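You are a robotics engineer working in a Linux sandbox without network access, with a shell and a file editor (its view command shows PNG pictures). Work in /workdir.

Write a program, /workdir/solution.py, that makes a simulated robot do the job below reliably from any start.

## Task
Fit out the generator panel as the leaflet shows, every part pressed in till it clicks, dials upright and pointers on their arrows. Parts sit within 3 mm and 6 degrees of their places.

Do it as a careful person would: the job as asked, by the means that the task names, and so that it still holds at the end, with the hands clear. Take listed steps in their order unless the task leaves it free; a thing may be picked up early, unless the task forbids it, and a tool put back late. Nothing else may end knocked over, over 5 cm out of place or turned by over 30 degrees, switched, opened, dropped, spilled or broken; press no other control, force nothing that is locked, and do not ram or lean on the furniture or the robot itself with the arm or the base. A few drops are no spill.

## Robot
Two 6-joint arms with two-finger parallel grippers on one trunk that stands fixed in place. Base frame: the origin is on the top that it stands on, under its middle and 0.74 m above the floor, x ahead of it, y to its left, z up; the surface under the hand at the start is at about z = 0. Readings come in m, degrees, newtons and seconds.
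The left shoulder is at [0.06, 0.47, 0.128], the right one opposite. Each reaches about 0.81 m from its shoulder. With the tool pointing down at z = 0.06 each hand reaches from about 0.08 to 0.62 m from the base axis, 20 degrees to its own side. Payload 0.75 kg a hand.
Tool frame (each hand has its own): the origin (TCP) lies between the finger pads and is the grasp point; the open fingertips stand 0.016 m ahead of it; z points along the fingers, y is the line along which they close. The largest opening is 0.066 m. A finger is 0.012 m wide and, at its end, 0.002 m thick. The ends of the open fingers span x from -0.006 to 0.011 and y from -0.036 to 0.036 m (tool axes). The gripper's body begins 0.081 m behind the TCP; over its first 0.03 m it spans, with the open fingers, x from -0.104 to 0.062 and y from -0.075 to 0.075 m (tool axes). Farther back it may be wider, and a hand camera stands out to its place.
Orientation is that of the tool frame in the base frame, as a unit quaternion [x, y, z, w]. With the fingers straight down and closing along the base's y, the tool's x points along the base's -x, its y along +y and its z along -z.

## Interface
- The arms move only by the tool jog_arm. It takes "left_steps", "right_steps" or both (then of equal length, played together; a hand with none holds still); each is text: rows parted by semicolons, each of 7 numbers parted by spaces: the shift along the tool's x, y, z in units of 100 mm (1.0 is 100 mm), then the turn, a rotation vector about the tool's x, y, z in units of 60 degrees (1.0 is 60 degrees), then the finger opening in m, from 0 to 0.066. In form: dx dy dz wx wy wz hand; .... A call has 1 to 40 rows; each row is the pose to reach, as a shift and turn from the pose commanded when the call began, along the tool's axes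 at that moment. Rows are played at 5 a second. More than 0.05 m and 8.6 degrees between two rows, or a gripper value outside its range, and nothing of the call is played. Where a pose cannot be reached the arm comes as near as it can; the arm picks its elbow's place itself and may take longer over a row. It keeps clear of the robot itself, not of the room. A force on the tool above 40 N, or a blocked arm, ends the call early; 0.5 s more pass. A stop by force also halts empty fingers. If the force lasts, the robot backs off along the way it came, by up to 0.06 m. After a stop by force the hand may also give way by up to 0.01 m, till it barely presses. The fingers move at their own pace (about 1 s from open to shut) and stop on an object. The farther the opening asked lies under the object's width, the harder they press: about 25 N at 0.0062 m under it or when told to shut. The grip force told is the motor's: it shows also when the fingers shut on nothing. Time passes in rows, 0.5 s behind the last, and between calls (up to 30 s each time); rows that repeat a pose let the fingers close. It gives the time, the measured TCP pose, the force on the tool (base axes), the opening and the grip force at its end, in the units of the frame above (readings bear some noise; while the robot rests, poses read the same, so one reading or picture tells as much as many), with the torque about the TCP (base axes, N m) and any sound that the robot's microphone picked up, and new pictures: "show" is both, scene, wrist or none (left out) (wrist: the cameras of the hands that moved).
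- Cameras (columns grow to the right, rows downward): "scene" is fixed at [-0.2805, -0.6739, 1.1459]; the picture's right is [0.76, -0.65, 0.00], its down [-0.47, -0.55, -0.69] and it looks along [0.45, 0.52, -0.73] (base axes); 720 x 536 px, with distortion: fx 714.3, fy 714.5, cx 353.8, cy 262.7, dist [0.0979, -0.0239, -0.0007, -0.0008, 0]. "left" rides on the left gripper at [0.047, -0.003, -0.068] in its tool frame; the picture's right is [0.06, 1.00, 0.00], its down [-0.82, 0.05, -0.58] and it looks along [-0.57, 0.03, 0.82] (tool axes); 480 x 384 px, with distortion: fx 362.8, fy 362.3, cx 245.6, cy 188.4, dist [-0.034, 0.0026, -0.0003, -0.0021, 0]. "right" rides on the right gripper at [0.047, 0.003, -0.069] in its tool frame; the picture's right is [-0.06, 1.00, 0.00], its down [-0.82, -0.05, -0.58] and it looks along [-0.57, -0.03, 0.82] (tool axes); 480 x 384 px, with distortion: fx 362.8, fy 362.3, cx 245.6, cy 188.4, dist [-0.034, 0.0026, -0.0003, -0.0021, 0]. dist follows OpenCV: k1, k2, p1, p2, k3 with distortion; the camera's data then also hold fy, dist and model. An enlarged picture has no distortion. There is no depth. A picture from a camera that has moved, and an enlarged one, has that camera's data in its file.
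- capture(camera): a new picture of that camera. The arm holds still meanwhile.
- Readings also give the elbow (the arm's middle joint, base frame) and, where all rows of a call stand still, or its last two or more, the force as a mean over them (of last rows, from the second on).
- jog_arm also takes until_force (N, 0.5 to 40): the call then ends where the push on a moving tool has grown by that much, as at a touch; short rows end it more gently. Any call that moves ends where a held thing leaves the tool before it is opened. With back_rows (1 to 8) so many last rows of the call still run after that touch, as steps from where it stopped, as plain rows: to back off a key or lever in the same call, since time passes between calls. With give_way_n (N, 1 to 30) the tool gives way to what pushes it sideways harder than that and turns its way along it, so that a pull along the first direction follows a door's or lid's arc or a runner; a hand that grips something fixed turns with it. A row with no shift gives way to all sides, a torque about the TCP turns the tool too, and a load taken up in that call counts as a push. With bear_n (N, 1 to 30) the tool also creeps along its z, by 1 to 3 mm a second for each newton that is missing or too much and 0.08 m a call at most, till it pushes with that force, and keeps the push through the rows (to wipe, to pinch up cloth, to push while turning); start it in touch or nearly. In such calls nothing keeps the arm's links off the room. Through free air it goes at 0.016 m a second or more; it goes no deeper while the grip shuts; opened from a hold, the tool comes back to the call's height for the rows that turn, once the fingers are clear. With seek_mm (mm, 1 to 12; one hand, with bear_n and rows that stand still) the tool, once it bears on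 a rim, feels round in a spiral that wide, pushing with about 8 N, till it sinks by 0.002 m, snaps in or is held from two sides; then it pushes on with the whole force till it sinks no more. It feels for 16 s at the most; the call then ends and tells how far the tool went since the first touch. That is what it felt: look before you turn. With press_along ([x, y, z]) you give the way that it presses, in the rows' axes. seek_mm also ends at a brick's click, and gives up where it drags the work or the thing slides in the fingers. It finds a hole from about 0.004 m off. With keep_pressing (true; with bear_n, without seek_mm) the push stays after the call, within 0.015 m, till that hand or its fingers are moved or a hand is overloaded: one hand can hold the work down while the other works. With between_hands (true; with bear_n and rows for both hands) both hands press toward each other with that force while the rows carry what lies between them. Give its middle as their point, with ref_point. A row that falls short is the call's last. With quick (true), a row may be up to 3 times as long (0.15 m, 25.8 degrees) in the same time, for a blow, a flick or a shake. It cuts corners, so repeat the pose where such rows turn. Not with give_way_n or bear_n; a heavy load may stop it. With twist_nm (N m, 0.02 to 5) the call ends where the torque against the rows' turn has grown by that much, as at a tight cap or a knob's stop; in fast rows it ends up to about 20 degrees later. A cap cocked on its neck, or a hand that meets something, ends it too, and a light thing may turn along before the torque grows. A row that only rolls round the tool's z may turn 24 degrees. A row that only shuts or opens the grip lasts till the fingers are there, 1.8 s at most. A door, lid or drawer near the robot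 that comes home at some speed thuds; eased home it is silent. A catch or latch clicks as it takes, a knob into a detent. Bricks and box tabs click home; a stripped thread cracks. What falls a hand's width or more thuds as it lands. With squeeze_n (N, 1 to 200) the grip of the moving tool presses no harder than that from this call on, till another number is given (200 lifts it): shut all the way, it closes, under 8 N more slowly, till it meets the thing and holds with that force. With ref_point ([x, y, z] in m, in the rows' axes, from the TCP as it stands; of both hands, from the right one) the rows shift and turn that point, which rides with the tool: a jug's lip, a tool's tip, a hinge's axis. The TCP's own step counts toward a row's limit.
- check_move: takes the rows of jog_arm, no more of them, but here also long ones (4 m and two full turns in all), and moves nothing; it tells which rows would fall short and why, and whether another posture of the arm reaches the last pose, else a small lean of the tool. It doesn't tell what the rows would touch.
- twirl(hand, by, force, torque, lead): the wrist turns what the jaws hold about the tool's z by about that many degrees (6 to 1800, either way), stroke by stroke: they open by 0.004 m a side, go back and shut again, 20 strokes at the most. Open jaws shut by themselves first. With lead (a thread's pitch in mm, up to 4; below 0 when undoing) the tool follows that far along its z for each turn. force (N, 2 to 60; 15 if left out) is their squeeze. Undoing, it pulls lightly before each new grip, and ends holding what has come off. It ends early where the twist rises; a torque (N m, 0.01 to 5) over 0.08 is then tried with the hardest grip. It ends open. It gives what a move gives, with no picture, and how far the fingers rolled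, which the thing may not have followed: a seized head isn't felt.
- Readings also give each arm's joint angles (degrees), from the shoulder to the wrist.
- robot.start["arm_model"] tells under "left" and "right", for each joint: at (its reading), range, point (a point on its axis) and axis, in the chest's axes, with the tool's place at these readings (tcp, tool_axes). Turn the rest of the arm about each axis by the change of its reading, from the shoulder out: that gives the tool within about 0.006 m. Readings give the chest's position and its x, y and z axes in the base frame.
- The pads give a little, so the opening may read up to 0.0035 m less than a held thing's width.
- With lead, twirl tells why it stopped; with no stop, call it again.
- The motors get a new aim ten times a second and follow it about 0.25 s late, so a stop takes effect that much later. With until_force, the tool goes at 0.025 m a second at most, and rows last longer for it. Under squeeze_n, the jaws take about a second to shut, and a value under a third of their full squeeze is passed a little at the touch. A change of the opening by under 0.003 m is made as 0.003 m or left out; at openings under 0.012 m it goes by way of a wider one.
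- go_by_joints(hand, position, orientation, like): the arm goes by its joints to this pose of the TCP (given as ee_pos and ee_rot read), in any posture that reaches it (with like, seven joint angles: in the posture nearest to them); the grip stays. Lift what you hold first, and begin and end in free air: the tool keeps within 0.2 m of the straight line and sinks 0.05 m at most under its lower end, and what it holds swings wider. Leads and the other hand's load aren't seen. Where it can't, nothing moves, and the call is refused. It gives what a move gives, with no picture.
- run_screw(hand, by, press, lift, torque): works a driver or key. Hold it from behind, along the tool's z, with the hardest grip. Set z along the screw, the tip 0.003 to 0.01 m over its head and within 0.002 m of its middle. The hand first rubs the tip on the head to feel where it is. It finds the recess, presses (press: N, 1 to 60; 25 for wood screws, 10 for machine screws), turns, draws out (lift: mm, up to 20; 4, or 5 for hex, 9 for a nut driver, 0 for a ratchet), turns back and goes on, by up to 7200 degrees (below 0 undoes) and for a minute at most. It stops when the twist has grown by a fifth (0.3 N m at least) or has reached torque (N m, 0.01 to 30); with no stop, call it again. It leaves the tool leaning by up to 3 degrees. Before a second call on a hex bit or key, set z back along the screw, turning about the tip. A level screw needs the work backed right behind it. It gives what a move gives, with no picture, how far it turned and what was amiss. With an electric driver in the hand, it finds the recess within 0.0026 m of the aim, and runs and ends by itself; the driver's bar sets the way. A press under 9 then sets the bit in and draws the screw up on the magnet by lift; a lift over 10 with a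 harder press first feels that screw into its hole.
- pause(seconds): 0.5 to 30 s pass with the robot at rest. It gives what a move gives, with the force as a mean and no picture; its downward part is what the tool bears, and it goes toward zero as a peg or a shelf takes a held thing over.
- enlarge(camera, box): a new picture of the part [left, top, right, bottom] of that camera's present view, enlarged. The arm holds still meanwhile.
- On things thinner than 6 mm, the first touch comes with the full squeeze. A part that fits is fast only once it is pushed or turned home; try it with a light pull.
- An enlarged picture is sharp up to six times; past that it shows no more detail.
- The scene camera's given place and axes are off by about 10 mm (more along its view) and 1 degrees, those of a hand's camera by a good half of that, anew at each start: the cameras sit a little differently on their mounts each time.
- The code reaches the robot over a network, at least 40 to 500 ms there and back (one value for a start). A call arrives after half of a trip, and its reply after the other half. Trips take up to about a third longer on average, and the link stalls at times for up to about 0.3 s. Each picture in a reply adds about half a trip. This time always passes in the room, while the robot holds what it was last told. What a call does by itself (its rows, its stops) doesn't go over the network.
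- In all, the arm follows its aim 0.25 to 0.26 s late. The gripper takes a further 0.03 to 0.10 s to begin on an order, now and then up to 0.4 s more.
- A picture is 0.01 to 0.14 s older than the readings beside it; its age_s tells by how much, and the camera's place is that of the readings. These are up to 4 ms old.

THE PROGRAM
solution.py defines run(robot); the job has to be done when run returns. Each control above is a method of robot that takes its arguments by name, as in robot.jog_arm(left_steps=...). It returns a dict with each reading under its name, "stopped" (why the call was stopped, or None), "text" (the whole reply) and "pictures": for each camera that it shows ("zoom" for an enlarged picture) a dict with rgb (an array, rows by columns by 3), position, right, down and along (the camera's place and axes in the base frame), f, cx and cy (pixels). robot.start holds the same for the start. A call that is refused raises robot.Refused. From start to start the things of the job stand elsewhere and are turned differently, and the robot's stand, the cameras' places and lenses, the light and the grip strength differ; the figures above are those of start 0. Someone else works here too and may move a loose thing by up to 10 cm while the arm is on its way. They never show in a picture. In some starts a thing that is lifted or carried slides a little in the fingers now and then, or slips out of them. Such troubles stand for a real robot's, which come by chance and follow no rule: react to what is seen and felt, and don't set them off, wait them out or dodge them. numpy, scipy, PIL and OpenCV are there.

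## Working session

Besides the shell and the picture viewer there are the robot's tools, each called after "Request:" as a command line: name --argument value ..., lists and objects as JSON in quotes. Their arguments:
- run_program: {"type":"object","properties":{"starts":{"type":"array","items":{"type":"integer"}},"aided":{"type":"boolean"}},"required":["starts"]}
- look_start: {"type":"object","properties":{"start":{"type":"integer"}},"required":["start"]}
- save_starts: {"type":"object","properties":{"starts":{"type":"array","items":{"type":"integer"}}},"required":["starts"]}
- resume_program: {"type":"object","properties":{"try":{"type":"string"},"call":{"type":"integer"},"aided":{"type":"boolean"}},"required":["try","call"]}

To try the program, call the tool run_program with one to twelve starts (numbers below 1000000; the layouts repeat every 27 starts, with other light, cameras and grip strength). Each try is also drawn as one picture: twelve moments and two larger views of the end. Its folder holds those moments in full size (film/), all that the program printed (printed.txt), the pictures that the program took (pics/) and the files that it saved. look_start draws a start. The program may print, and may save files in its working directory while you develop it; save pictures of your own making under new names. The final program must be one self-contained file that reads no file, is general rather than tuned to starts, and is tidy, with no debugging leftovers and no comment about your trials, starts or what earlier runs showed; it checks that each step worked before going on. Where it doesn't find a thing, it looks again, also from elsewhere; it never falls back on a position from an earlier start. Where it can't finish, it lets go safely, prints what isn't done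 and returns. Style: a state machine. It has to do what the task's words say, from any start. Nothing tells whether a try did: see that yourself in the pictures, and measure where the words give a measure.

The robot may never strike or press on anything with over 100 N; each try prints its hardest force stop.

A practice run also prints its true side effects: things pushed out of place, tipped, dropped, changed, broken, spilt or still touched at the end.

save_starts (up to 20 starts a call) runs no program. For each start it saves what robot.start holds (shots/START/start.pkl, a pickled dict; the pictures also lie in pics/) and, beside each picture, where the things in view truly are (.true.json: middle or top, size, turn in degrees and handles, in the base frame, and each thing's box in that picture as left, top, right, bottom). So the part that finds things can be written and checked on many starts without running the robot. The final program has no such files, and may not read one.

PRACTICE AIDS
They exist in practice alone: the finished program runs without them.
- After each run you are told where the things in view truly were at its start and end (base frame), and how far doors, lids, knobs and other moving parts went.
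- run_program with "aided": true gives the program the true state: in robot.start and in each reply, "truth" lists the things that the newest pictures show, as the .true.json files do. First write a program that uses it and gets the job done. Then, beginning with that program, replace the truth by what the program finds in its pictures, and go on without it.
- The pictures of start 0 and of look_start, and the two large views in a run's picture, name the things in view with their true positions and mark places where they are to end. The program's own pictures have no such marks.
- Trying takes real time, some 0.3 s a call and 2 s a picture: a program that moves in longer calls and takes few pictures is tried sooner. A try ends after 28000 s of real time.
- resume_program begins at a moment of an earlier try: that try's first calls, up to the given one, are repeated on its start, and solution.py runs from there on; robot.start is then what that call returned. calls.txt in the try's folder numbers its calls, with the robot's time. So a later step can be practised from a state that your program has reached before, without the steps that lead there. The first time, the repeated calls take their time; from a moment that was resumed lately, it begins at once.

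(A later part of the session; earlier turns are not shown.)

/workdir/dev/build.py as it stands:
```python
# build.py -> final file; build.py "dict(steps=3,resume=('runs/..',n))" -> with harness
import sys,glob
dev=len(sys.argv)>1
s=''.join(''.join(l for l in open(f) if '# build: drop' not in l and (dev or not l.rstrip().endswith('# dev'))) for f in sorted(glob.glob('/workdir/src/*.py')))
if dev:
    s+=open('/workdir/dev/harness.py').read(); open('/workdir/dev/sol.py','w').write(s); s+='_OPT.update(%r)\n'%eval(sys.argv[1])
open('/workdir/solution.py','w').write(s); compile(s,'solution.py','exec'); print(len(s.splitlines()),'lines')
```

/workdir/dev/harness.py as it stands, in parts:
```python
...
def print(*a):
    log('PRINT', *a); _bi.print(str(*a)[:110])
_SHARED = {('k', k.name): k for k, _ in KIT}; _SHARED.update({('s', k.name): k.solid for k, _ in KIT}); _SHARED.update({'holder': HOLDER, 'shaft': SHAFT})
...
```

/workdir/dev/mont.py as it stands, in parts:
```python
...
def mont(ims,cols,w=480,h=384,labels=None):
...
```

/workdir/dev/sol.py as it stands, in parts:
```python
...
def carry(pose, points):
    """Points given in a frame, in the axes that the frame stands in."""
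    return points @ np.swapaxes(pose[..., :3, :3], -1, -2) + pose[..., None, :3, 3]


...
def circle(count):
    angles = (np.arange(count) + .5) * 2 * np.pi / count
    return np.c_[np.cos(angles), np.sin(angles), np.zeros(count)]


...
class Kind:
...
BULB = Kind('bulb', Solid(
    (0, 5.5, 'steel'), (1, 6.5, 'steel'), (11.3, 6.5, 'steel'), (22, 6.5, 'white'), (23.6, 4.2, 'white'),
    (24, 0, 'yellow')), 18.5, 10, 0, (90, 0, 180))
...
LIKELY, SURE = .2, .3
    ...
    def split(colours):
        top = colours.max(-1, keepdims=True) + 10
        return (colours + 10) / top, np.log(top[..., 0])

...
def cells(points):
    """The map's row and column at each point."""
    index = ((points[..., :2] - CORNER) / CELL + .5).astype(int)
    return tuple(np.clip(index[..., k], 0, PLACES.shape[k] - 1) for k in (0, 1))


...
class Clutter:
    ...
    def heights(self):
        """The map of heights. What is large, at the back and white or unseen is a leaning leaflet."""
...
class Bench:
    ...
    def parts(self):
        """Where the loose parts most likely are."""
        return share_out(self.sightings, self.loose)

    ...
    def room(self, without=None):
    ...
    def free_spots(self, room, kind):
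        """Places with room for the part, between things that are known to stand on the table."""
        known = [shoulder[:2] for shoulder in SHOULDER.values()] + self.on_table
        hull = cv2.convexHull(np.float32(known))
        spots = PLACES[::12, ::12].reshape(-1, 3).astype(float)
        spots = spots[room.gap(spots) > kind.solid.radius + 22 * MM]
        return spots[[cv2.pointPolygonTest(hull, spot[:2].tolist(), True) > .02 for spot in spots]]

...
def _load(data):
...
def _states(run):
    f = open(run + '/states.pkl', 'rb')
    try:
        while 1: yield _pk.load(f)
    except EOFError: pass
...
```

```bash
cd /workdir && cat src/i_job.py; cat dev/t_a.py dev/sur.py dev/io_.py dev/draw.py dev/mont.py
```

```text
from h_scene import *  # build: drop


# ------------------------------------------------------------------- the job

MOST_TROUBLES, MOST_LOOKS = 8, 40
HOVER = 36 * MM


class Step:
    """One part to fit, and what has been tried for it."""

    def __init__(self, kind, place):
        self.kind, self.seat = kind, frame((*np.multiply(place, MM), kind.seat))
        self.troubles, self.looks, self.pushes, self.clicked = 0, 0, 0, False
        self.last_place, self.search = None, None

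    def __str__(self):
        return f'{self.kind.name} at {(self.seat[:2, 3] / MM).tolist()} mm on the panel'


class Job:
    """The state machine. Each state is a method that returns the next state, or None at the end."""

    def __init__(self, robot):
        self.bench, self.refusal = Bench(robot), robot.Refused
        self.steps, self.undone = [Step(*entry) for entry in KIT], []
        self.prepared = False
        self.part = None  # the sighting of the part in work
        self.leg = None  # how it is grasped and where it goes
        self.hold = None  # its pose in the tool frame, while it is held

    @property
    def step(self):
        return self.steps[0]

    @property
    def arm(self):
        return self.bench.arm

    def run(self, state):
        while state:
            checkpoint(self, state)  # dev
            try:
                state = state()
            except (Trouble, self.refusal) as trouble:
                print(f'Trouble: {trouble}')
                if not self.steps:
                    break
                self.step.troubles += 1
                state = self.recover if self.step.troubles <= MOST_TROUBLES else self.give_up
        for step in self.undone + self.steps:
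            print(f'Not done: {step}')

    # States

    def prepare(self):
        """Find the panel, learn the arms' errors on it, and survey the table."""
        bench, records = self.bench, []
        bench.find_panel()
        for side in SHOULDER:
            bench.calibrate(side, records)
        for _ in bench.sweep(self.table_spots(), 2.5):
            pass
        bench.on_table = [part.middle[:2] for part in bench.parts() if part.score > SURE]
        self.prepared = True
        return self.choose

    def choose(self):
        """Settle on the part for the leaflet's next step."""
        if not self.steps:
            return self.finish
        step = self.step
        step.looks += 1
        if step.looks > MOST_LOOKS:
            return self.give_up
        self.part = self.candidate()
        return self.examine if self.part else self.search

    def search(self):
        """Look for the part, first where it was last and then farther off."""
        step = self.step
        if step.search is None:
            step.search = self.sweeps(step.last_place)
        for _ in step.search:
            if self.candidate():
                return self.choose
        step.search = None
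        step.troubles += 2
        raise Trouble(f'the {step.kind.name} was not found')

    def examine(self):
        """Make sure from close by that it is the right part, and see just how it lies."""
        bench, expected = self.bench, self.part
        views = bench.views(bench.room(), [expected.middle], (.16, .2), (-5, 10, 25, 40))
        for view in itertools.islice(views, 3):
            bench.forget(expected)
            found = bench.study(view)[0]
            part = self.candidate(expected.middle)
            if part in found and part.score > SURE and length(part.middle - expected.middle) < 30 * MM:
                self.part, self.step.last_place, self.step.search = part, part.middle, None
                return self.pick
            if part and part.score > SURE and not part.overlaps(expected) and part in found:
                break
        bench.forget(expected)
        if expected.score > SURE:
            self.step.last_place = expected.middle
        return self.choose

    def pick(self):
        bench, part, kind = self.bench, self.part, self.step.kind
        room, whole = bench.room(without=part), bench.room()
        leg = self.leg = self.planner(room).first_leg(part.pose)
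        log('leg', kind.name, (part.middle / MM).round(), round(part.pose[2, 2], 2), leg.side, 'lean %.0f' % (np.arctan2(-leg.grasp[2, 0], -leg.grasp[2, 2]) / DEG), leg.width, leg.room, 'gap %.1f' % (room.clearance(leg.side, joints_for(leg.side, leg.grasp)[0], min(.066, leg.width + leg.room)) / MM), leg.landing.spot, leg.landing.axis)  # dev
        bench.use(whole, leg.side)
        arm = self.arm
        arm.grip = min(leg.width + leg.room, WIDE_OPEN)
        camera_is_low = leg.grasp[2, 0] > 0
        bench.go(whole, self.above(room, frame(HOVER * (-leg.grasp[:3, 2] if camera_is_low else UP)) @ leg.grasp))
        pose = self.confirm(arm.look(), part)
        grasp = pose @ inverse(part.pose) @ leg.grasp
        arm.home_in(grasp, UP, (24, 13, 5, 0))
        log('at grasp', change_to(grasp, arm.tool) / doubt(1, 1))  # dev
        arm.set_grip(leg.width - 8 * MM)
        if not -5 * MM < arm.opening - leg.width < 6 * MM:
            raise Trouble(f'the fingers shut to {arm.opening / MM:.0f} mm on the {kind.name}')
        arm.holds, self.hold = True, inverse(frame(arm.tool[:3, 3], grasp[:3, :3])) @ pose
        self.hold[1, 3] -= carry(self.hold, kind.middle)[0, 1]
        bench.forget(part)
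        self.lift(HOVER + 10 * MM)
        self.check_hold(arm.look())
        return self.insert if leg.landing.spot is None else self.set_down

    def set_down(self):
        """Put the held part on the table, to be taken again in a better way."""
        bench, arm, kind = self.bench, self.arm, self.step.kind
        room = bench.room()
        bench.go(room, self.above(room, raised(self.landing_pose(room), HOVER), self.load()), self.load())
        self.check_hold(arm.look())
        goal = self.landing_pose(room)
        arm.home_in(goal, UP, (14, 5, -1))
        log('at landing', change_to(goal, arm.tool) / doubt(1, 1), 'tilt %.1f' % (np.arccos((arm.tool @ self.hold)[2, 2]) / DEG))  # dev
        part = Sighting(kind, arm.tool @ self.hold, SURE + .1)
        bench.sightings.append(part)
        self.step.last_place = part.middle
        self.let_go(FINGER_ROOM)
        return self.choose

    def insert(self):
        """Line the held part up with its socket by sight, and press it in."""
        bench, arm, step, kind = self.bench, self.arm, self.step, self.step.kind
        room, seen = bench.room(), bench.panel.pose
        bench.go(room, self.above(room, self.socket_pose(seen, kind.mouth + HOVER), self.load()), self.load())
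        seen = self.align(seen, first=True)
        arm.home_in(self.socket_pose(seen, kind.mouth), UP, (24, 16))
        for attempt in range(4):
            seen = self.align(seen)
            joints, margin = joints_for(arm.side, raised(self.socket_pose(seen, kind.seat), 6 * MM))
            if margin < 0 or room.clearance(arm.side, joints, arm.opening) < -MM:
                raise Trouble(f'the {kind.name} sits too far askew in the fingers')
            for gap in (9, 4, 1.5):
                arm.glide(self.socket_pose(seen, kind.mouth + gap * MM), correction=.8)
            log('at mouth', change_to(self.socket_pose(seen, kind.mouth + 1.5 * MM), arm.tool) / doubt(1, 1))  # dev
            clicks = arm.clicks
            for force in (20, 30):
                arm.press(force, 18 if force == 20 else 10, **({'seek_mm': 4} if attempt % 2 and force == 20 else {}))
                step.clicked = arm.clicks > clicks
                short = carry(inverse(seen), (arm.tool @ self.hold)[:3, 3])[0, 2] - kind.seat
                log('pressed', force, step.clicked, 'short %.1f' % (short / MM), change_to(self.socket_pose(seen, kind.seat), arm.tool) / doubt(1, 1))  # dev
                entered = short < .6 * (kind.mouth - kind.seat)
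                if step.clicked or not entered:
                    break
            if step.clicked or entered:
                step.last_place = carry(seen @ step.seat, kind.middle)[0]
                self.let_go(TIGHT_ROOM + MM)
                return self.verify
            self.lift(16 * MM)
        raise Trouble(f'the {kind.name} did not enter its socket')

    def verify(self):
        """See that the part stands in its socket, and go on only if it has clicked."""
        bench, step, kind = self.bench, self.step, self.step.kind
        view = self.arm.look()
        offset, share = self.measure_seat(view, step)
        log('verify', step.clicked, 'share %.2f' % share, offset / doubt(1, 1))  # dev
        if step.clicked:
            bench.panel.fit(kind.solid, step.seat)
            bench.loose.remove(kind)
            self.steps.pop(0)
            return self.choose
        if share > .4 and step.pushes < 3:
            return self.push
        raise Trouble(f'the {kind.name} did not click in')

    def push(self):
        """Press the part home with the shut fingers."""
        bench, arm, step = self.bench, self.arm, self.step
        step.pushes += 1
        room, top = bench.room(), carry(bench.panel.pose @ step.seat, 2 * step.kind.middle)[0]
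        axes = tool_axes(HEADINGS[:, None], np.arange(-30, 31, 15) * DEG).reshape(-1, 3, 3)
        tools = frame(top - axes @ (PINCH + 5 * MM * UP), axes)
        costs = awkwardness(room, arm.side, raised(tools, 8 * MM), 0) + 30 * (1 + axes[:, 2, 2])
        goal = tools[np.argmin(costs + arm.effort(joints_for(arm.side, tools)[0]) / 3)]
        arm.set_grip(0)
        bench.go(room, self.above(room, raised(goal, HOVER)))
        arm.home_in(goal, UP, (22, 15, 10))
        clicks = arm.clicks
        arm.press(30, 18)
        step.clicked = arm.clicks > clicks
        log('pushed', step.clicked, change_to(goal, arm.tool) / doubt(1, 1))  # dev
        self.lift(HOVER)
        arm.set_grip(WIDE_OPEN)
        return self.verify

    def recover(self):
        """Get the hand empty and clear, so that the step can begin again."""
        bench, arm, kind = self.bench, self.arm, self.step.kind
        if not self.prepared:
            return self.prepare
        if arm.holds and arm.opening > arm.grip + 2.5 * MM:
            self.lift(20 * MM)
            self.leg = self.leg._replace(landing=self.planner(bench.room()).refuge(arm.side, arm.tool, self.hold))
            return self.set_down
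        if arm.holds:
            arm.holds, self.hold, self.step.search = False, None, None
            self.step.last_place = arm.tool[:3, 3] * (1, 1, 0)
        else:
            arm.set_grip(max(arm.grip, arm.opening + 6 * MM))
        self.lift(max(0, min(HOVER, .14 - arm.tool[2, 3])))
        return self.choose

    def give_up(self):
        """Leave this step, and any that would cover it, undone."""
        failed = self.steps.pop(0)
        covering = [step for step in self.steps if length(step.seat[:2, 3] - failed.seat[:2, 3]) < MM]
        self.undone += [failed] + covering
        self.steps = [step for step in self.steps if step not in covering]
        if not self.prepared:
            return None
        if self.arm.holds:
            self.arm.press(3, 25)
            self.let_go(TIGHT_ROOM)
        return self.choose

    def finish(self):
        self.arm.grip = WIDE_OPEN
        self.bench.park(self.bench.room())
        if not self.undone:
            print('All parts have clicked in.')

    # Helpers

    def table_spots(self):
        spots = PLACES[56:330:12, 160:540:12].reshape(-1, 3).astype(float)
        near = np.min([length((spots - shoulder)[:, :2]) for shoulder in SHOULDER.values()], 0) < .67
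        return spots[near & (mounts()[cells(spots)] == 0) & ~self.bench.panel.covers(spots, 10 * MM)]

    def sweeps(self, centre):
        """Searches of ever wider circles round the place, on the table and on the panel."""
        top = carry(self.bench.panel.pose, lattice(PANEL_HALF - 15 * MM, .03).reshape(-1, 3))
        spots = np.vstack([self.table_spots(), top])
        away = np.zeros(len(spots)) if centre is None else length((spots - centre)[:, :2])
        for inner, outer in ((0, .13), (.13, .28), (.28, np.inf)):
            ring = spots[(away >= inner) & (away < outer)]
            if len(ring):
                yield from self.bench.sweep(ring, 1)

    def candidate(self, near=None):
        """The most likely part of the kind in work; of several good ones, the nearest."""
        near = self.step.last_place if near is None else near
        parts = [part for part in self.bench.parts() if part.kind is self.step.kind]
        return max(parts, default=None, key=lambda part: part.score + (
            0 if near is None else np.exp(-length((part.middle - near)[:2]) / .06)))

    def planner(self, room):
        bench, step = self.bench, self.step
        return Planner(room, step.kind, bench.panel.pose @ step.seat, bench.free_spots(room, step.kind),
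                       lambda count: bench.dice.random(count) * (.1 + step.troubles))

    def above(self, room, tool, load=NO_LOAD):
        """The joint angles for the pose, or for the nearest free one over it."""
        arm = self.arm
        joints, margins = joints_for(arm.side, np.array([raised(tool, rise * MM) for rise in (0, 10, 20, 35, -10)]))
        good = (margins > -DEG) & (room.clearance(arm.side, joints, arm.grip, load) > 3 * MM)
        return joints[good.argmax()]

    def load(self):
        kind = self.step.kind
        return np.c_[carry(self.hold, kind.middle), np.hypot(kind.solid.radius, kind.middle[2])]

    def lift(self, height):
        """Go straight up."""
        start = links(self.arm.side, self.arm.true(self.arm.wanted))[0]
        self.arm.glide(raised(start, min(height, 12 * MM)))
        if height > 12 * MM:
            self.arm.glide(raised(start, height), 2 * SLOW)

    def let_go(self, spare):
        arm = self.arm
        arm.set_grip(self.leg.width + spare)
        arm.holds, self.hold = False, None
        self.lift(HOVER + 10 * MM)

    def confirm(self, view, part):
        """The part's pose as seen from just over it."""
        solid = part.kind.solid
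        shift = view.best_shift(solid, part.pose, 11)[1]
        aside = view.pose[:3, :2] @ shift * length(part.middle - view.eye) / view.focal
        turns = solid.square or rest_of(part.pose) == LYING
        pose, _, share = view.fit(solid, frame(aside) @ part.pose, doubt((2, 2, 1), (.1, .1, 3 if turns else .1)),
                                  (5, 3, 2, 2), prior=part.pose)
        paint = Finder(view, self.arm.table, self.bench.panel).paint_score(part.kind, pose)
        log('confirm', 'share %.2f paint %.2f' % (share, paint), change_to(pose, part.pose) / doubt(1, 1))  # dev
        keep('confirm', view, part.kind, pose)  # dev
        if share < .35 or paint < .2:
            raise Trouble(f'the {part.kind.name} does not show where it was')
        return pose

    def check_hold(self, view):
        """Measure how the part sits in the fingers now."""
        arm, kind = self.arm, self.step.kind
        if arm.opening < arm.grip + 2.5 * MM:
            raise Trouble(f'the {kind.name} is no longer in the fingers')
        tool, fits = arm.tool, []
        slides = [(0, 0, 0)] + list(itertools.product((-7, 0, 7), (-7, 0, 7), (-18, 0, 18)))
        for x, z, angle in slides:
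            start = tool @ frame(PINCH + (x * MM, 0, z * MM), turn(1, angle * DEG)) @ frame(-PINCH) @ self.hold
            fits.append(view.fit(kind.solid, start, doubt((3, 1, 3), (1, 4, 1)), (10, 7, 5, 4, 3, 2, 2), tool[:3, :3]))
            if fits[0][2] > .6:
                break
        pose, _, share = max(fits, key=lambda fit: fit[2] + .08 * (fit is fits[0]))
        log('hold', len(fits), 'share %.2f' % share, change_to(inverse(tool) @ pose, self.hold) / doubt(1, 1), 'opening %.1f' % (arm.opening / MM))  # dev
        keep('hold', view, kind, pose)  # dev
        if share > .3:
            self.hold = inverse(tool) @ pose
        return share

    def landing_pose(self, room):
        """The tool's pose that rests the held part on its spot, as squarely as there is room for."""
        arm, landing, kind = self.arm, self.leg.landing, self.step.kind
        askew = swing(landing.axes @ self.hold[:3, 2], landing.axis)
        for share in (1, .8, .6, .3, 0):
            axes = Rotation.from_rotvec(share * askew).as_matrix() @ landing.axes
            tool = frame(landing.spot - axes @ PINCH, axes)
            tips = carry(tool, FINGER_BALLS[:5, :3])[:, 2].min() - 2 * MM
            tool = raised(tool, -min(carry(tool @ self.hold, kind.solid.rims[0])[:, 2].min(), tips))
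            joints, margin = joints_for(arm.side, tool)
            if margin > 0 and room.clearance(arm.side, joints, self.leg.width + FINGER_ROOM) > 0:
                break
        return tool

    def socket_pose(self, panel_pose, height):
        """The tool's pose that has the held part's foot so high over its place on the panel."""
        axes = self.leg.landing.axes
        axes = Rotation.from_rotvec(swing(axes @ self.hold[:3, 2], panel_pose[:3, 2])).as_matrix() @ axes
        heading = bearing(axes @ self.hold[:3, 0] @ panel_pose[:3, :3])
        place = np.r_[self.step.seat[:2, 3], height]
        return panel_pose @ frame(place, turn(2, 0 if self.step.kind.face else heading)) @ inverse(self.hold)

    def align(self, expected, first=False):
        """Measure the held part and the panel in one picture. Gives the panel's pose."""
        arm, kind, panel = self.arm, self.step.kind, self.bench.panel
        view = arm.look()
        if self.check_hold(view) < .3:
            raise Trouble(f'the {kind.name} does not show as it should in the fingers')
        if kind.face:
            pose, likeness = kind.oriented(view, arm.tool @ self.hold, ((180, 6), (4, .5)) if first else ((5, .5),))
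            log('face %.2f' % likeness, 'turned %.1f' % (bearing(pose[:3, 0] @ (arm.tool @ self.hold)[:3, :3]) / DEG))  # dev
            if likeness > .4:
                self.hold = inverse(arm.tool) @ pose
        view.cover(carry(arm.tool @ self.hold, kind.solid.rims[0]), 3)
        pose, _, share = view.fit(panel, expected, doubt(2, .5), (12, 9, 7, 5, 4, 3, 2, 2))
        log('panel', 'share %.2f' % share, change_to(pose, expected) / doubt(1, 1))  # dev
        keep('panel', view, panel, pose)  # dev
        if share < .45:
            raise Trouble('the panel does not show where it was')
        return pose

    def measure_seat(self, view, step):
        """How far the part stands from its place, and the share of its edges that were found."""
        panel, kind = self.bench.panel, step.kind
        seat = panel.pose @ step.seat
        pose, _, share = view.fit(kind.solid, seat, doubt((2, 2, 4), 1), (10, 7, 5, 3, 2, 2))
        if kind.face:
            pose = kind.oriented(view, pose, ((180, 6), (4, .5)))[0]
        keep('seat', view, kind, pose)  # dev
        view.cover(carry(pose, kind.solid.rims[0]))
        seen = view.fit(panel, panel.pose, doubt(2, .5), (10, 7, 5, 3, 2, 2))[0]
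        return change_to(inverse(seen) @ pose, step.seat), share


def run(robot):
    job = Job(robot)
    job.run(job.prepare)
import sys; sys.path[:0]=['dev']
from sol import *; from io_ import *
import sol,glob
np.set_printoptions(suppress=True,precision=2,linewidth=170)
for st in range(0,27,2):
    S=pickle.load(open(f'shots/{st}/start.pkl','rb')); o=[]
    for r in glob.glob(f'runs/022_start{st}')+glob.glob(f'runs/022_start{st+1}'):
        D=pickle.load(open(r+'/data.pkl','rb')); S=rec(r)[0]
        for side in SHOULDER:
            told=inverse(frame(S[side+'_ee_pos'],Rotation.from_quat(S[side+'_ee_rot']).as_matrix()))@camera_pose(S['pictures'][side])
            for z in [e[2] for e in D['sur'] if e[0]==side][:4]:
                T,I,sh=find_fingers(View(z,told),.066); o.append('%.2f/%.1f'%(sh,length(change_to(inverse(T)@told,D['mount'][side])[:3])/MM))
        print(r,*o)
import sys; sys.path[:0]=['src','dev']
from g_plan import *
from io_ import *; from mont import mont; from draw import *
np.set_printoptions(suppress=True,precision=2,linewidth=170)
RUNS={0:'runs/014_start0',3:'runs/022_start3',10:'runs/022_start10',22:'runs/022_start22',24:'runs/022_start24'}
def load(st):
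    D=pickle.load(open(RUNS[st]+'/data.pkl','rb')); V=[]; dz=.002 if st==0 else 0
    for side,tool,z in D['sur']:
        tool=raised(tool,dz); v=View(z,tool@D['mount'][side])
        for h in Fingers(.066).hulls: v.cover(carry(tool,h),3)
        V.append(v)
    P=Panel(); P.pose=raised(D['panel'],dz); return P,V
KINDS={k.name:k for k,_ in KIT}
def kind_of(name):
    w=name.split(); return KINDS[{'meter':'speed meter','gauge':'oil gauge','buzzer':'buzzer','bulb':'bulb'}.get(w[-1]) or ('mushroom button' if 'mush' in name else w[0]+' '+w[-1])]
def truth(st):
    out=[]
    for t in json.load(open(f'shots/{st%27}/pics/000_scene.true.json'))['things'][1:]:
        k=kind_of(t['name']); out.append((k,np.array(t['centre']),t['yaw']*DEG,t['tilt']*DEG))
    return out
def tables(st,P,V):
    D=pickle.load(open(RUNS[st]+'/data.pkl','rb')); S=[e[0] for e in D['sur']]; out={}
    for side in ('left','right'):
        c=[]
        for s,v in zip(S,V):
            if s!=side: continue
            pts=PLACES[::4,::4].reshape(-1,3); pts=pts[P.covers(pts,.09)&~P.covers(pts,.04)]; px=v.project(pts); c.append(sample(v.rgb,px[v.sees(px)]))
        out[side]=np.median(np.vstack(c),0)
    return [out[s] for s in S]
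import json,cv2,numpy as np,pickle,glob
def pic(path):
    j=json.load(open(path[:-4]+'.json')); j=j.get('camera',j) if isinstance(j.get('camera'),dict) else j
    z={k:(np.array(v) if isinstance(v,list) else v) for k,v in j.items()}; z['rgb']=cv2.imread(path)[:,:,::-1].copy(); return z
def rec(run):
    f=open(run+'/rec.pkl','rb'); L=[]
    try:
        while 1: L.append(pickle.load(f))
    except EOFError: pass
    return L
import cv2,numpy as np
def img(view,k=1.5,gamma=.8):
    im=np.clip((view.rgb[:,:,::-1]/255.)**gamma*255,0,255).astype('u1'); return cv2.resize(im,None,fx=k,fy=k,interpolation=cv2.INTER_CUBIC)
def dots(im,view,body,pose,k=1.5,col=(0,0,255)):
    for p in view.trace(body,pose)[1]: cv2.circle(im,tuple((((p+.5)*k-.5)*16).astype(int)),12,col,-1,cv2.LINE_AA,4)
    return im
import sys,cv2,numpy as np,os
def mont(ims,cols,w=480,h=384,labels=None):
    out=[]
    for k,im in enumerate(ims):
        s=min(w/im.shape[1],h/im.shape[0]); r=cv2.resize(im,None,fx=s,fy=s,interpolation=cv2.INTER_AREA if s<1 else cv2.INTER_CUBIC)
        c=np.zeros((h,w,3),np.uint8); c[:min(h,r.shape[0]),:min(w,r.shape[1])]=r[:h,:w]
        if labels: cv2.putText(c,str(labels[k]),(3,15),0,.5,(0,255,255),1)
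        out.append(c)
    while len(out)%cols: out.append(np.zeros((h,w,3),np.uint8))
    return np.vstack([np.hstack(out[i:i+cols]) for i in range(0,len(out),cols)])
if __name__=='__main__':
    cols=int(sys.argv[1]); w=int(sys.argv[2]); fs=sys.argv[3:]
    cv2.imwrite('/workdir/v/m.jpg',mont([cv2.imread(f) for f in fs],cols,w,int(w*.8),[os.path.basename(f) for f in fs]),[cv2.IMWRITE_JPEG_QUALITY,90])
```

```bash
cd /workdir && sed -i "s/_bi.print(str(\*a)\[:110\])/_bi.print(' '.join(map(str, a))[:110] if _LOG else ' '.join(map(str, a)))/" dev/harness.py && python3 dev/build.py "dict(steps=0)" && timeout 500 python3 dev/t_a.py
```

```text
1943 lines
runs/022_start3 0.99/0.0 0.98/0.1 1.00/0.0 0.99/0.0 0.99/0.2 0.95/0.2 0.97/0.1 0.97/0.3
runs/022_start10 1.00/0.1 0.94/0.3 0.95/0.2 0.99/0.0 0.96/0.1 1.00/0.0 1.00/0.1 0.98/0.1Traceback (most recent call last):
  File "/workdir/dev/t_a.py", line 8, in <module>
    D=pickle.load(open(r+'/data.pkl','rb')); S=rec(r)[0]
                  ~~~~^^^^^^^^^^^^^^^^^^^^
FileNotFoundError: [Errno 2] No such file or directory: 'runs/022_start15/data.pkl'
```

Request:
run_program --starts '[0]'

```text
start 0: the program ran to its end; ended at 230 s after 97 calls; force stops 0; side effects: none; picture: runs/024_start0/film.png
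truly, at the start (base frame, m): generator panel middle [0.24, 0.128, 0.033], turned 179.0 degrees; square speed meter middle [0.43, 0.423, 0.02], turned -36.0 degrees; round oil gauge middle [0.443, -0.134, 0.02], turned -105.0 degrees; alarm buzzer middle [0.278, 0.352, 0.017], turned 99.0 degrees; red mushroom button middle [0.265, -0.169, 0.024], turned 39.0 degrees; panel bulb middle [0.182, 0.301, 0.007], turned 164.0 degrees; panel bulb middle [0.311, -0.058, 0.007], turned -119.0 degrees; panel bulb middle [0.453, 0.178, 0.007], turned 123.0 degrees; panel bulb middle [0.332, 0.28, 0.007], turned -160.0 degrees; white lamp lens middle [0.236, -0.078, 0.014], turned 117.0 degrees; green lamp lens middle [0.416, 0.282, 0.014], turned 5.0 degrees; orange lamp lens middle [0.362, -0.158, 0.014], turned 8.0 degrees; red lamp lens middle [0.302, 0.444, 0.014], turned -50.0 degrees; blue push button middle [0.415, -0.03, 0.013], turned -25.0 degrees; green push button middle [0.569, 0.459, 0.013], turned -81.0 degrees; red push button middle [0.199, -0.148, 0.013], turned 158.0 degrees
truly, at the end (base frame, m): generator panel middle [0.24, 0.128, 0.033], turned 179.0 degrees; square speed meter middle [0.43, 0.423, 0.02], turned -36.0 degrees; alarm buzzer middle [0.278, 0.352, 0.017], turned 99.0 degrees; red mushroom button middle [0.265, -0.169, 0.024], turned 39.0 degrees; panel bulb middle [0.182, 0.301, 0.007], turned 164.0 degrees; panel bulb middle [0.311, -0.058, 0.007], turned -119.0 degrees; panel bulb middle [0.453, 0.178, 0.007], turned 123.0 degrees; panel bulb middle [0.332, 0.28, 0.007], turned -160.0 degrees; white lamp lens middle [0.236, -0.078, 0.014], turned 117.0 degrees; green lamp lens middle [0.416, 0.282, 0.014], turned 5.0 degrees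; orange lamp lens middle [0.362, -0.158, 0.014], turned 8.0 degrees; red lamp lens middle [0.302, 0.444, 0.014], turned -50.0 degrees; blue push button middle [0.415, -0.03, 0.013], turned -25.0 degrees; green push button middle [0.569, 0.459, 0.013], turned -81.0 degrees; red push button middle [0.199, -0.148, 0.013], turned 158.0 degrees; yellow push button middle [0.408, 0.499, 0.013], turned -111.0 degrees
```

```bash
cd /workdir && cut -c1-260 runs/024_start0/log.txt; ls runs/024_start0 runs/024_start0/pics | head -40
```

```text
[2 2s] == prepare speed meter cpu 0
[5 8s] fingers left 0.9928571428571429 [-6.01  0.89 -0.02  0.28 -0.01  0.31]
[5 8s] overview 0.8133116883116883 [233.9  113.29  52.11]
[7 11s] calibrate left share 0.82 [ 2.74  3.26  0.27 -1.05  0.04  0.69]
[11 23s] calibrate left share 0.88 [-1.31  0.71  1.14 -1.44  0.29 -0.7 ]
[13 27s] calibrate left share 0.88 [ 0.62  1.53 -0.74 -0.38  0.12 -0.3 ]
[15 31s] calibrate left share 0.88 [-0.4   0.19  0.69 -0.17 -0.23  0.28]
[17 35s] calibrate left share 0.91 [-0.42  0.89  0.66  0.08  0.01 -0.18]
[19 39s] calibrate left share 0.87 [ 0.44  0.09 -0.07  0.22 -0.42  0.12]
[22 48s] fingers right 0.9642857142857143 [-3.98 -4.07 -0.28  0.38 -0.08 -0.34]
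[22 48s] calibrate right share 0.92 [11.38  4.56 -3.72 -0.08 -3.71  0.54]
[24 52s] calibrate right share 0.90 [ 0.4   0.98 -0.   -0.91  0.22 -0.11]
[27 61s] calibrate right share 0.85 [-1.63 -0.2  -0.57  0.07  0.21  0.03]
[29 64s] calibrate right share 0.82 [-0.13 -0.33 -0.33  0.09 -0.18 -0.1 ]
[31 67s] calibrate right share 0.80 [-0.46 -0.89 -0.68  0.12 -0.14 -0.19]
[33 70s] calibrate right share 0.78 [ 0.38 -0.14  0.28 -0.06 -0.2  -0.04]
[35 74s] study right [('orange lens', 0.56, 1.0), ('buzzer', 0.32, 1.0), ('red lens', 0.28, 1.0), ('blue button', 0.26, 0.1), ('oil gauge', 0.23, 1.0), ('bulb', 0.23, 0.0)]
[37 79s] study right [('mushroom button', 0.7, 1.0), ('white lens', 0.61, 1.0), ('orange lens', 0.53, 1.0), ('red button', 0.41, 0.1)]
[39 83s] study right [('oil gauge', 0.72, 1.0), ('orange lens', 0.5, 1.0), ('grey knob', 0.47, 1.0), ('blue button', 0.34, 0.1), ('bulb', 0.29, -0.0), ('bulb', 0.2, 0.0)]
[41 88s] study right []
[45 101s] study left [('red lens', 0.55, 1.0), ('black knob', 0.53, 1.0), ('buzzer', 0.52, 1.0), ('yellow button', 0.43, 0.1), ('speed meter', 0.33, 1.0)]
[47 106s] study left [('green lens', 0.5, 1.0), ('bulb', 0.25, 0.0), ('bulb', 0.25, -0.0)]
[49 110s] study left [('bulb', 0.3, 0.0)]
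[52 116s] study left [('black knob', 0.53, 1.0), ('speed meter', 0.43, 1.0), ('green button', 0.39, 0.1), ('yellow button', 0.38, 0.1)]
[54 121s] study left [('green lens', 0.46, 1.0), ('bulb', 0.26, -0.0)]
[57 128s] study left []
[59 134s] study left []
[62 141s] study right [('red button', 0.43, 0.1)]
[64 145s] study right [('orange lens', 0.57, 1.0), ('grey knob', 0.44, 1.0)]
[67 154s] study right []
[69 158s] study right [('oil gauge', 0.77, 1.0), ('orange lens', 0.51, 1.0), ('grey knob', 0.42, 1.0)]
[71 162s] study right []
[75 176s] study left [('green button', 0.33, 0.1)]
[77 180s] study left [('black knob', 0.55, 1.0), ('buzzer', 0.51, 1.0), ('bulb', 0.28, 0.0), ('bulb', 0.24, -0.0)]
[79 184s] study left [('black knob', 0.56, 1.0), ('green button', 0.36, 0.1)]
[81 190s] study left []
[84 196s] study left [('yellow button', 0.44, 0.1)]
[86 201s] study left [('green lens', 0.56, 1.0), ('bulb', 0.24, -0.0)]
[88 206s] study left [('speed meter', 0.44, 1.0), ('green button', 0.42, 0.1)]
[90 210s] study left [('red lens', 0.52, 1.0)]
[92 218s] study left [('red button', 0.34, 0.1)]
[94 222s] study left [('bulb', 0.28, 0.0)]
[97 229s] study right [('mushroom button', 0.54, 1.0), ('bulb', 0.27, -0.0)]
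[97 229s] == choose speed meter cpu 26
[97 229s] real 220 s, cpu 26 s, 225 MB
runs/024_start0:
calls.txt
film
film.png
keep.pkl
log.txt
pics
printed.txt
rec.pkl
solution.py
states.pkl

runs/024_start0/pics:
000_left.json
000_left.png
000_right.json
000_right.png
000_scene.json
000_scene.png
006_zoom.json
006_zoom.png
008_zoom.json
008_zoom.png
014_zoom.json
014_zoom.png
016_zoom.json
016_zoom.png
019_zoom.json
019_zoom.png
021_zoom.json
021_zoom.png
024_zoom.json
024_zoom.png
028_zoom.json
028_zoom.png
030_zoom.json
030_zoom.png
034_zoom.json
034_zoom.png
037_zoom.json
```

```bash
cd /workdir && head -16 runs/024_start0/calls.txt | cut -c1-150; tail -3 runs/024_start0/calls.txt | cut -c1-150; cat > dev/show.py <<'E'
# show.py run [state index] -> v/map.jpg : height map, parts, free spots
import sys; sys.path[:0]=['/workdir/dev']
import sol; from sol import *; from sol import _states,_load
from builtins import print
from mont import mont
def job_at(run,n=None):
    L=list(_states(run)); e=L[-1] if n is None else [e for e in L if e[0]==n][0]
    return _load(e[2])
def draw_map(job):
    b=job.bench; h=b.clutter.heights(); im=cv2.applyColorMap(np.uint8(np.clip(h/.12,0,1)*255),cv2.COLORMAP_VIRIDIS); im[~b.clutter.seen]//=2
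    k=2; im=cv2.resize(im,None,fx=k,fy=k,interpolation=0)
    def px(p): return (np.stack(cells(p)[::-1],-1)*k).astype(np.int32)
    cv2.polylines(im,[px(carry(b.panel.pose,b.panel.corners))],1,(255,255,255))
    for s in b.free_spots(b.room(),BULB): cv2.circle(im,tuple(px(s)),1,(0,255,0),-1)
    for p in b.parts(): cv2.fillConvexPoly(im,cv2.convexHull(px(p.outline)),(0,0,255) if p.score>SURE else (0,160,255))
    im=im[::-1,::-1].copy()
    for p in b.parts():
        x,y=px(p.middle); cv2.putText(im,''.join(w[:2] for w in p.kind.name.split())+'%d'%(p.score*100),(im.shape[1]-x-15,im.shape[0]-y-10),0,.4,(255,255,255),1)
    return im[60:,80:-40]
if __name__=='__main__':
    ims=[draw_map(job_at(r)) for r in sys.argv[1:]]
    cv2.imwrite('/workdir/v/map.jpg',ims[0] if len(ims)==1 else mont(ims,2 if len(ims)<5 else 3,720 if len(ims)<5 else 600,493 if len(ims)<5 else 411,[r[-8:] for r in sys.argv[1:]]))
E
python3 dev/show.py runs/024_start0
```

```text
1 0.9 s go_by_joints
2 2.0 s go_by_joints
3 4.1 s jog_arm
4 7.6 s jog_arm
5 8.0 s enlarge
6 11.2 s jog_arm
7 11.5 s enlarge
8 16.1 s jog_arm
9 20.1 s jog_arm
10 22.8 s jog_arm
11 23.1 s enlarge
12 26.8 s jog_arm
13 27.2 s enlarge
14 31.4 s jog_arm
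15 31.7 s enlarge
16 34.9 s jog_arm
95 226.4 s jog_arm
96 229.2 s jog_arm
97 229.5 s enlarge
```

View /workdir/v/map.jpg

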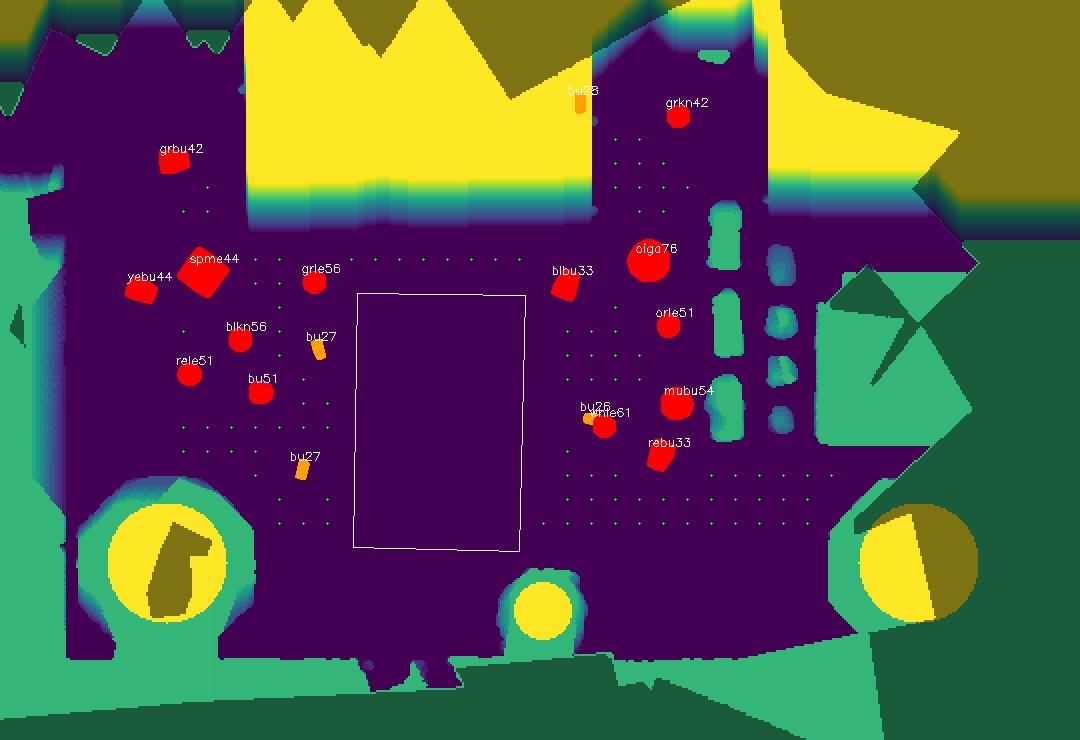

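View /workdir/start0/pics/000_scene.png

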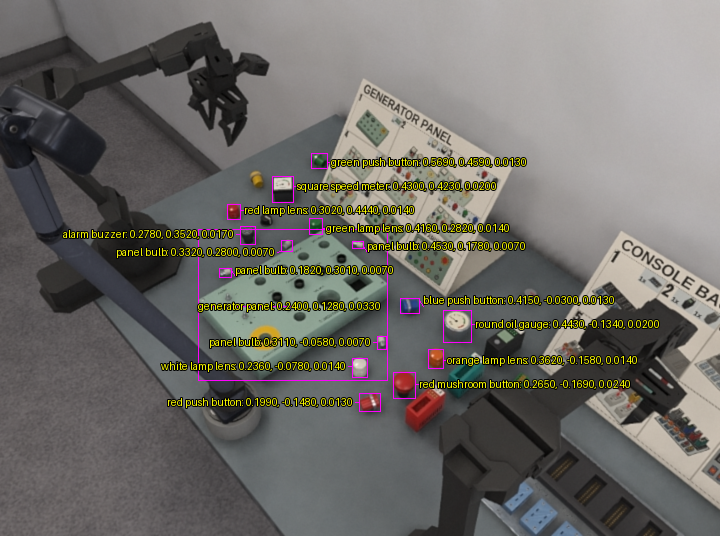

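```bash
cd /workdir && python3 dev/build.py "dict(steps=4,resume=('runs/024_start0',97),until=900)"
```

```text
1943 lines
```

Request:
resume_program --try "runs/024_start0" --call 97

```text
start 0: the program ran to its end; ended at 488 s after 135 calls; force stops 1, the hardest at 40 N; side effects: none; picture: runs/025_start0/film.png
truly, at the start (base frame, m): generator panel middle [0.24, 0.128, 0.033], turned 179.0 degrees; square speed meter middle [0.43, 0.423, 0.02], turned -36.0 degrees; round oil gauge middle [0.443, -0.134, 0.02], turned -105.0 degrees; alarm buzzer middle [0.278, 0.352, 0.017], turned 99.0 degrees; red mushroom button middle [0.265, -0.169, 0.024], turned 39.0 degrees; panel bulb middle [0.182, 0.301, 0.007], turned 164.0 degrees; panel bulb middle [0.311, -0.058, 0.007], turned -119.0 degrees; panel bulb middle [0.453, 0.178, 0.007], turned 123.0 degrees; panel bulb middle [0.332, 0.28, 0.007], turned -160.0 degrees; white lamp lens middle [0.236, -0.078, 0.014], turned 117.0 degrees; green lamp lens middle [0.416, 0.282, 0.014], turned 5.0 degrees; orange lamp lens middle [0.362, -0.158, 0.014], turned 8.0 degrees; red lamp lens middle [0.302, 0.444, 0.014], turned -50.0 degrees; blue push button middle [0.415, -0.03, 0.013], turned -25.0 degrees; green push button middle [0.569, 0.459, 0.013], turned -81.0 degrees; red push button middle [0.199, -0.148, 0.013], turned 158.0 degrees
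truly, at the end (base frame, m): generator panel middle [0.24, 0.128, 0.033], turned 179.0 degrees; square speed meter middle [0.356, 0.066, 0.044], turned 179.0 degrees; round oil gauge middle [0.28, 0.067, 0.044], turned 179.0 degrees; alarm buzzer middle [0.208, 0.069, 0.049], turned 38.0 degrees; red mushroom button middle [0.126, 0.07, 0.056], turned -38.0 degrees; panel bulb middle [0.182, 0.301, 0.007], turned 164.0 degrees; panel bulb middle [0.453, 0.178, 0.007], turned 123.0 degrees; panel bulb middle [0.332, 0.28, 0.007], turned -160.0 degrees; white lamp lens middle [0.236, -0.078, 0.014], turned 117.0 degrees; green lamp lens middle [0.416, 0.282, 0.014], turned 5.0 degrees; orange lamp lens middle [0.362, -0.158, 0.014], turned 8.0 degrees; red lamp lens middle [0.302, 0.444, 0.014], turned -50.0 degrees; blue push button middle [0.415, -0.03, 0.013], turned -25.0 degrees; green push button middle [0.569, 0.459, 0.013], turned -81.0 degrees; red push button middle [0.199, -0.148, 0.013], turned 158.0 degrees; yellow push button middle [0.408, 0.499, 0.013], turned -111.0 degrees
```

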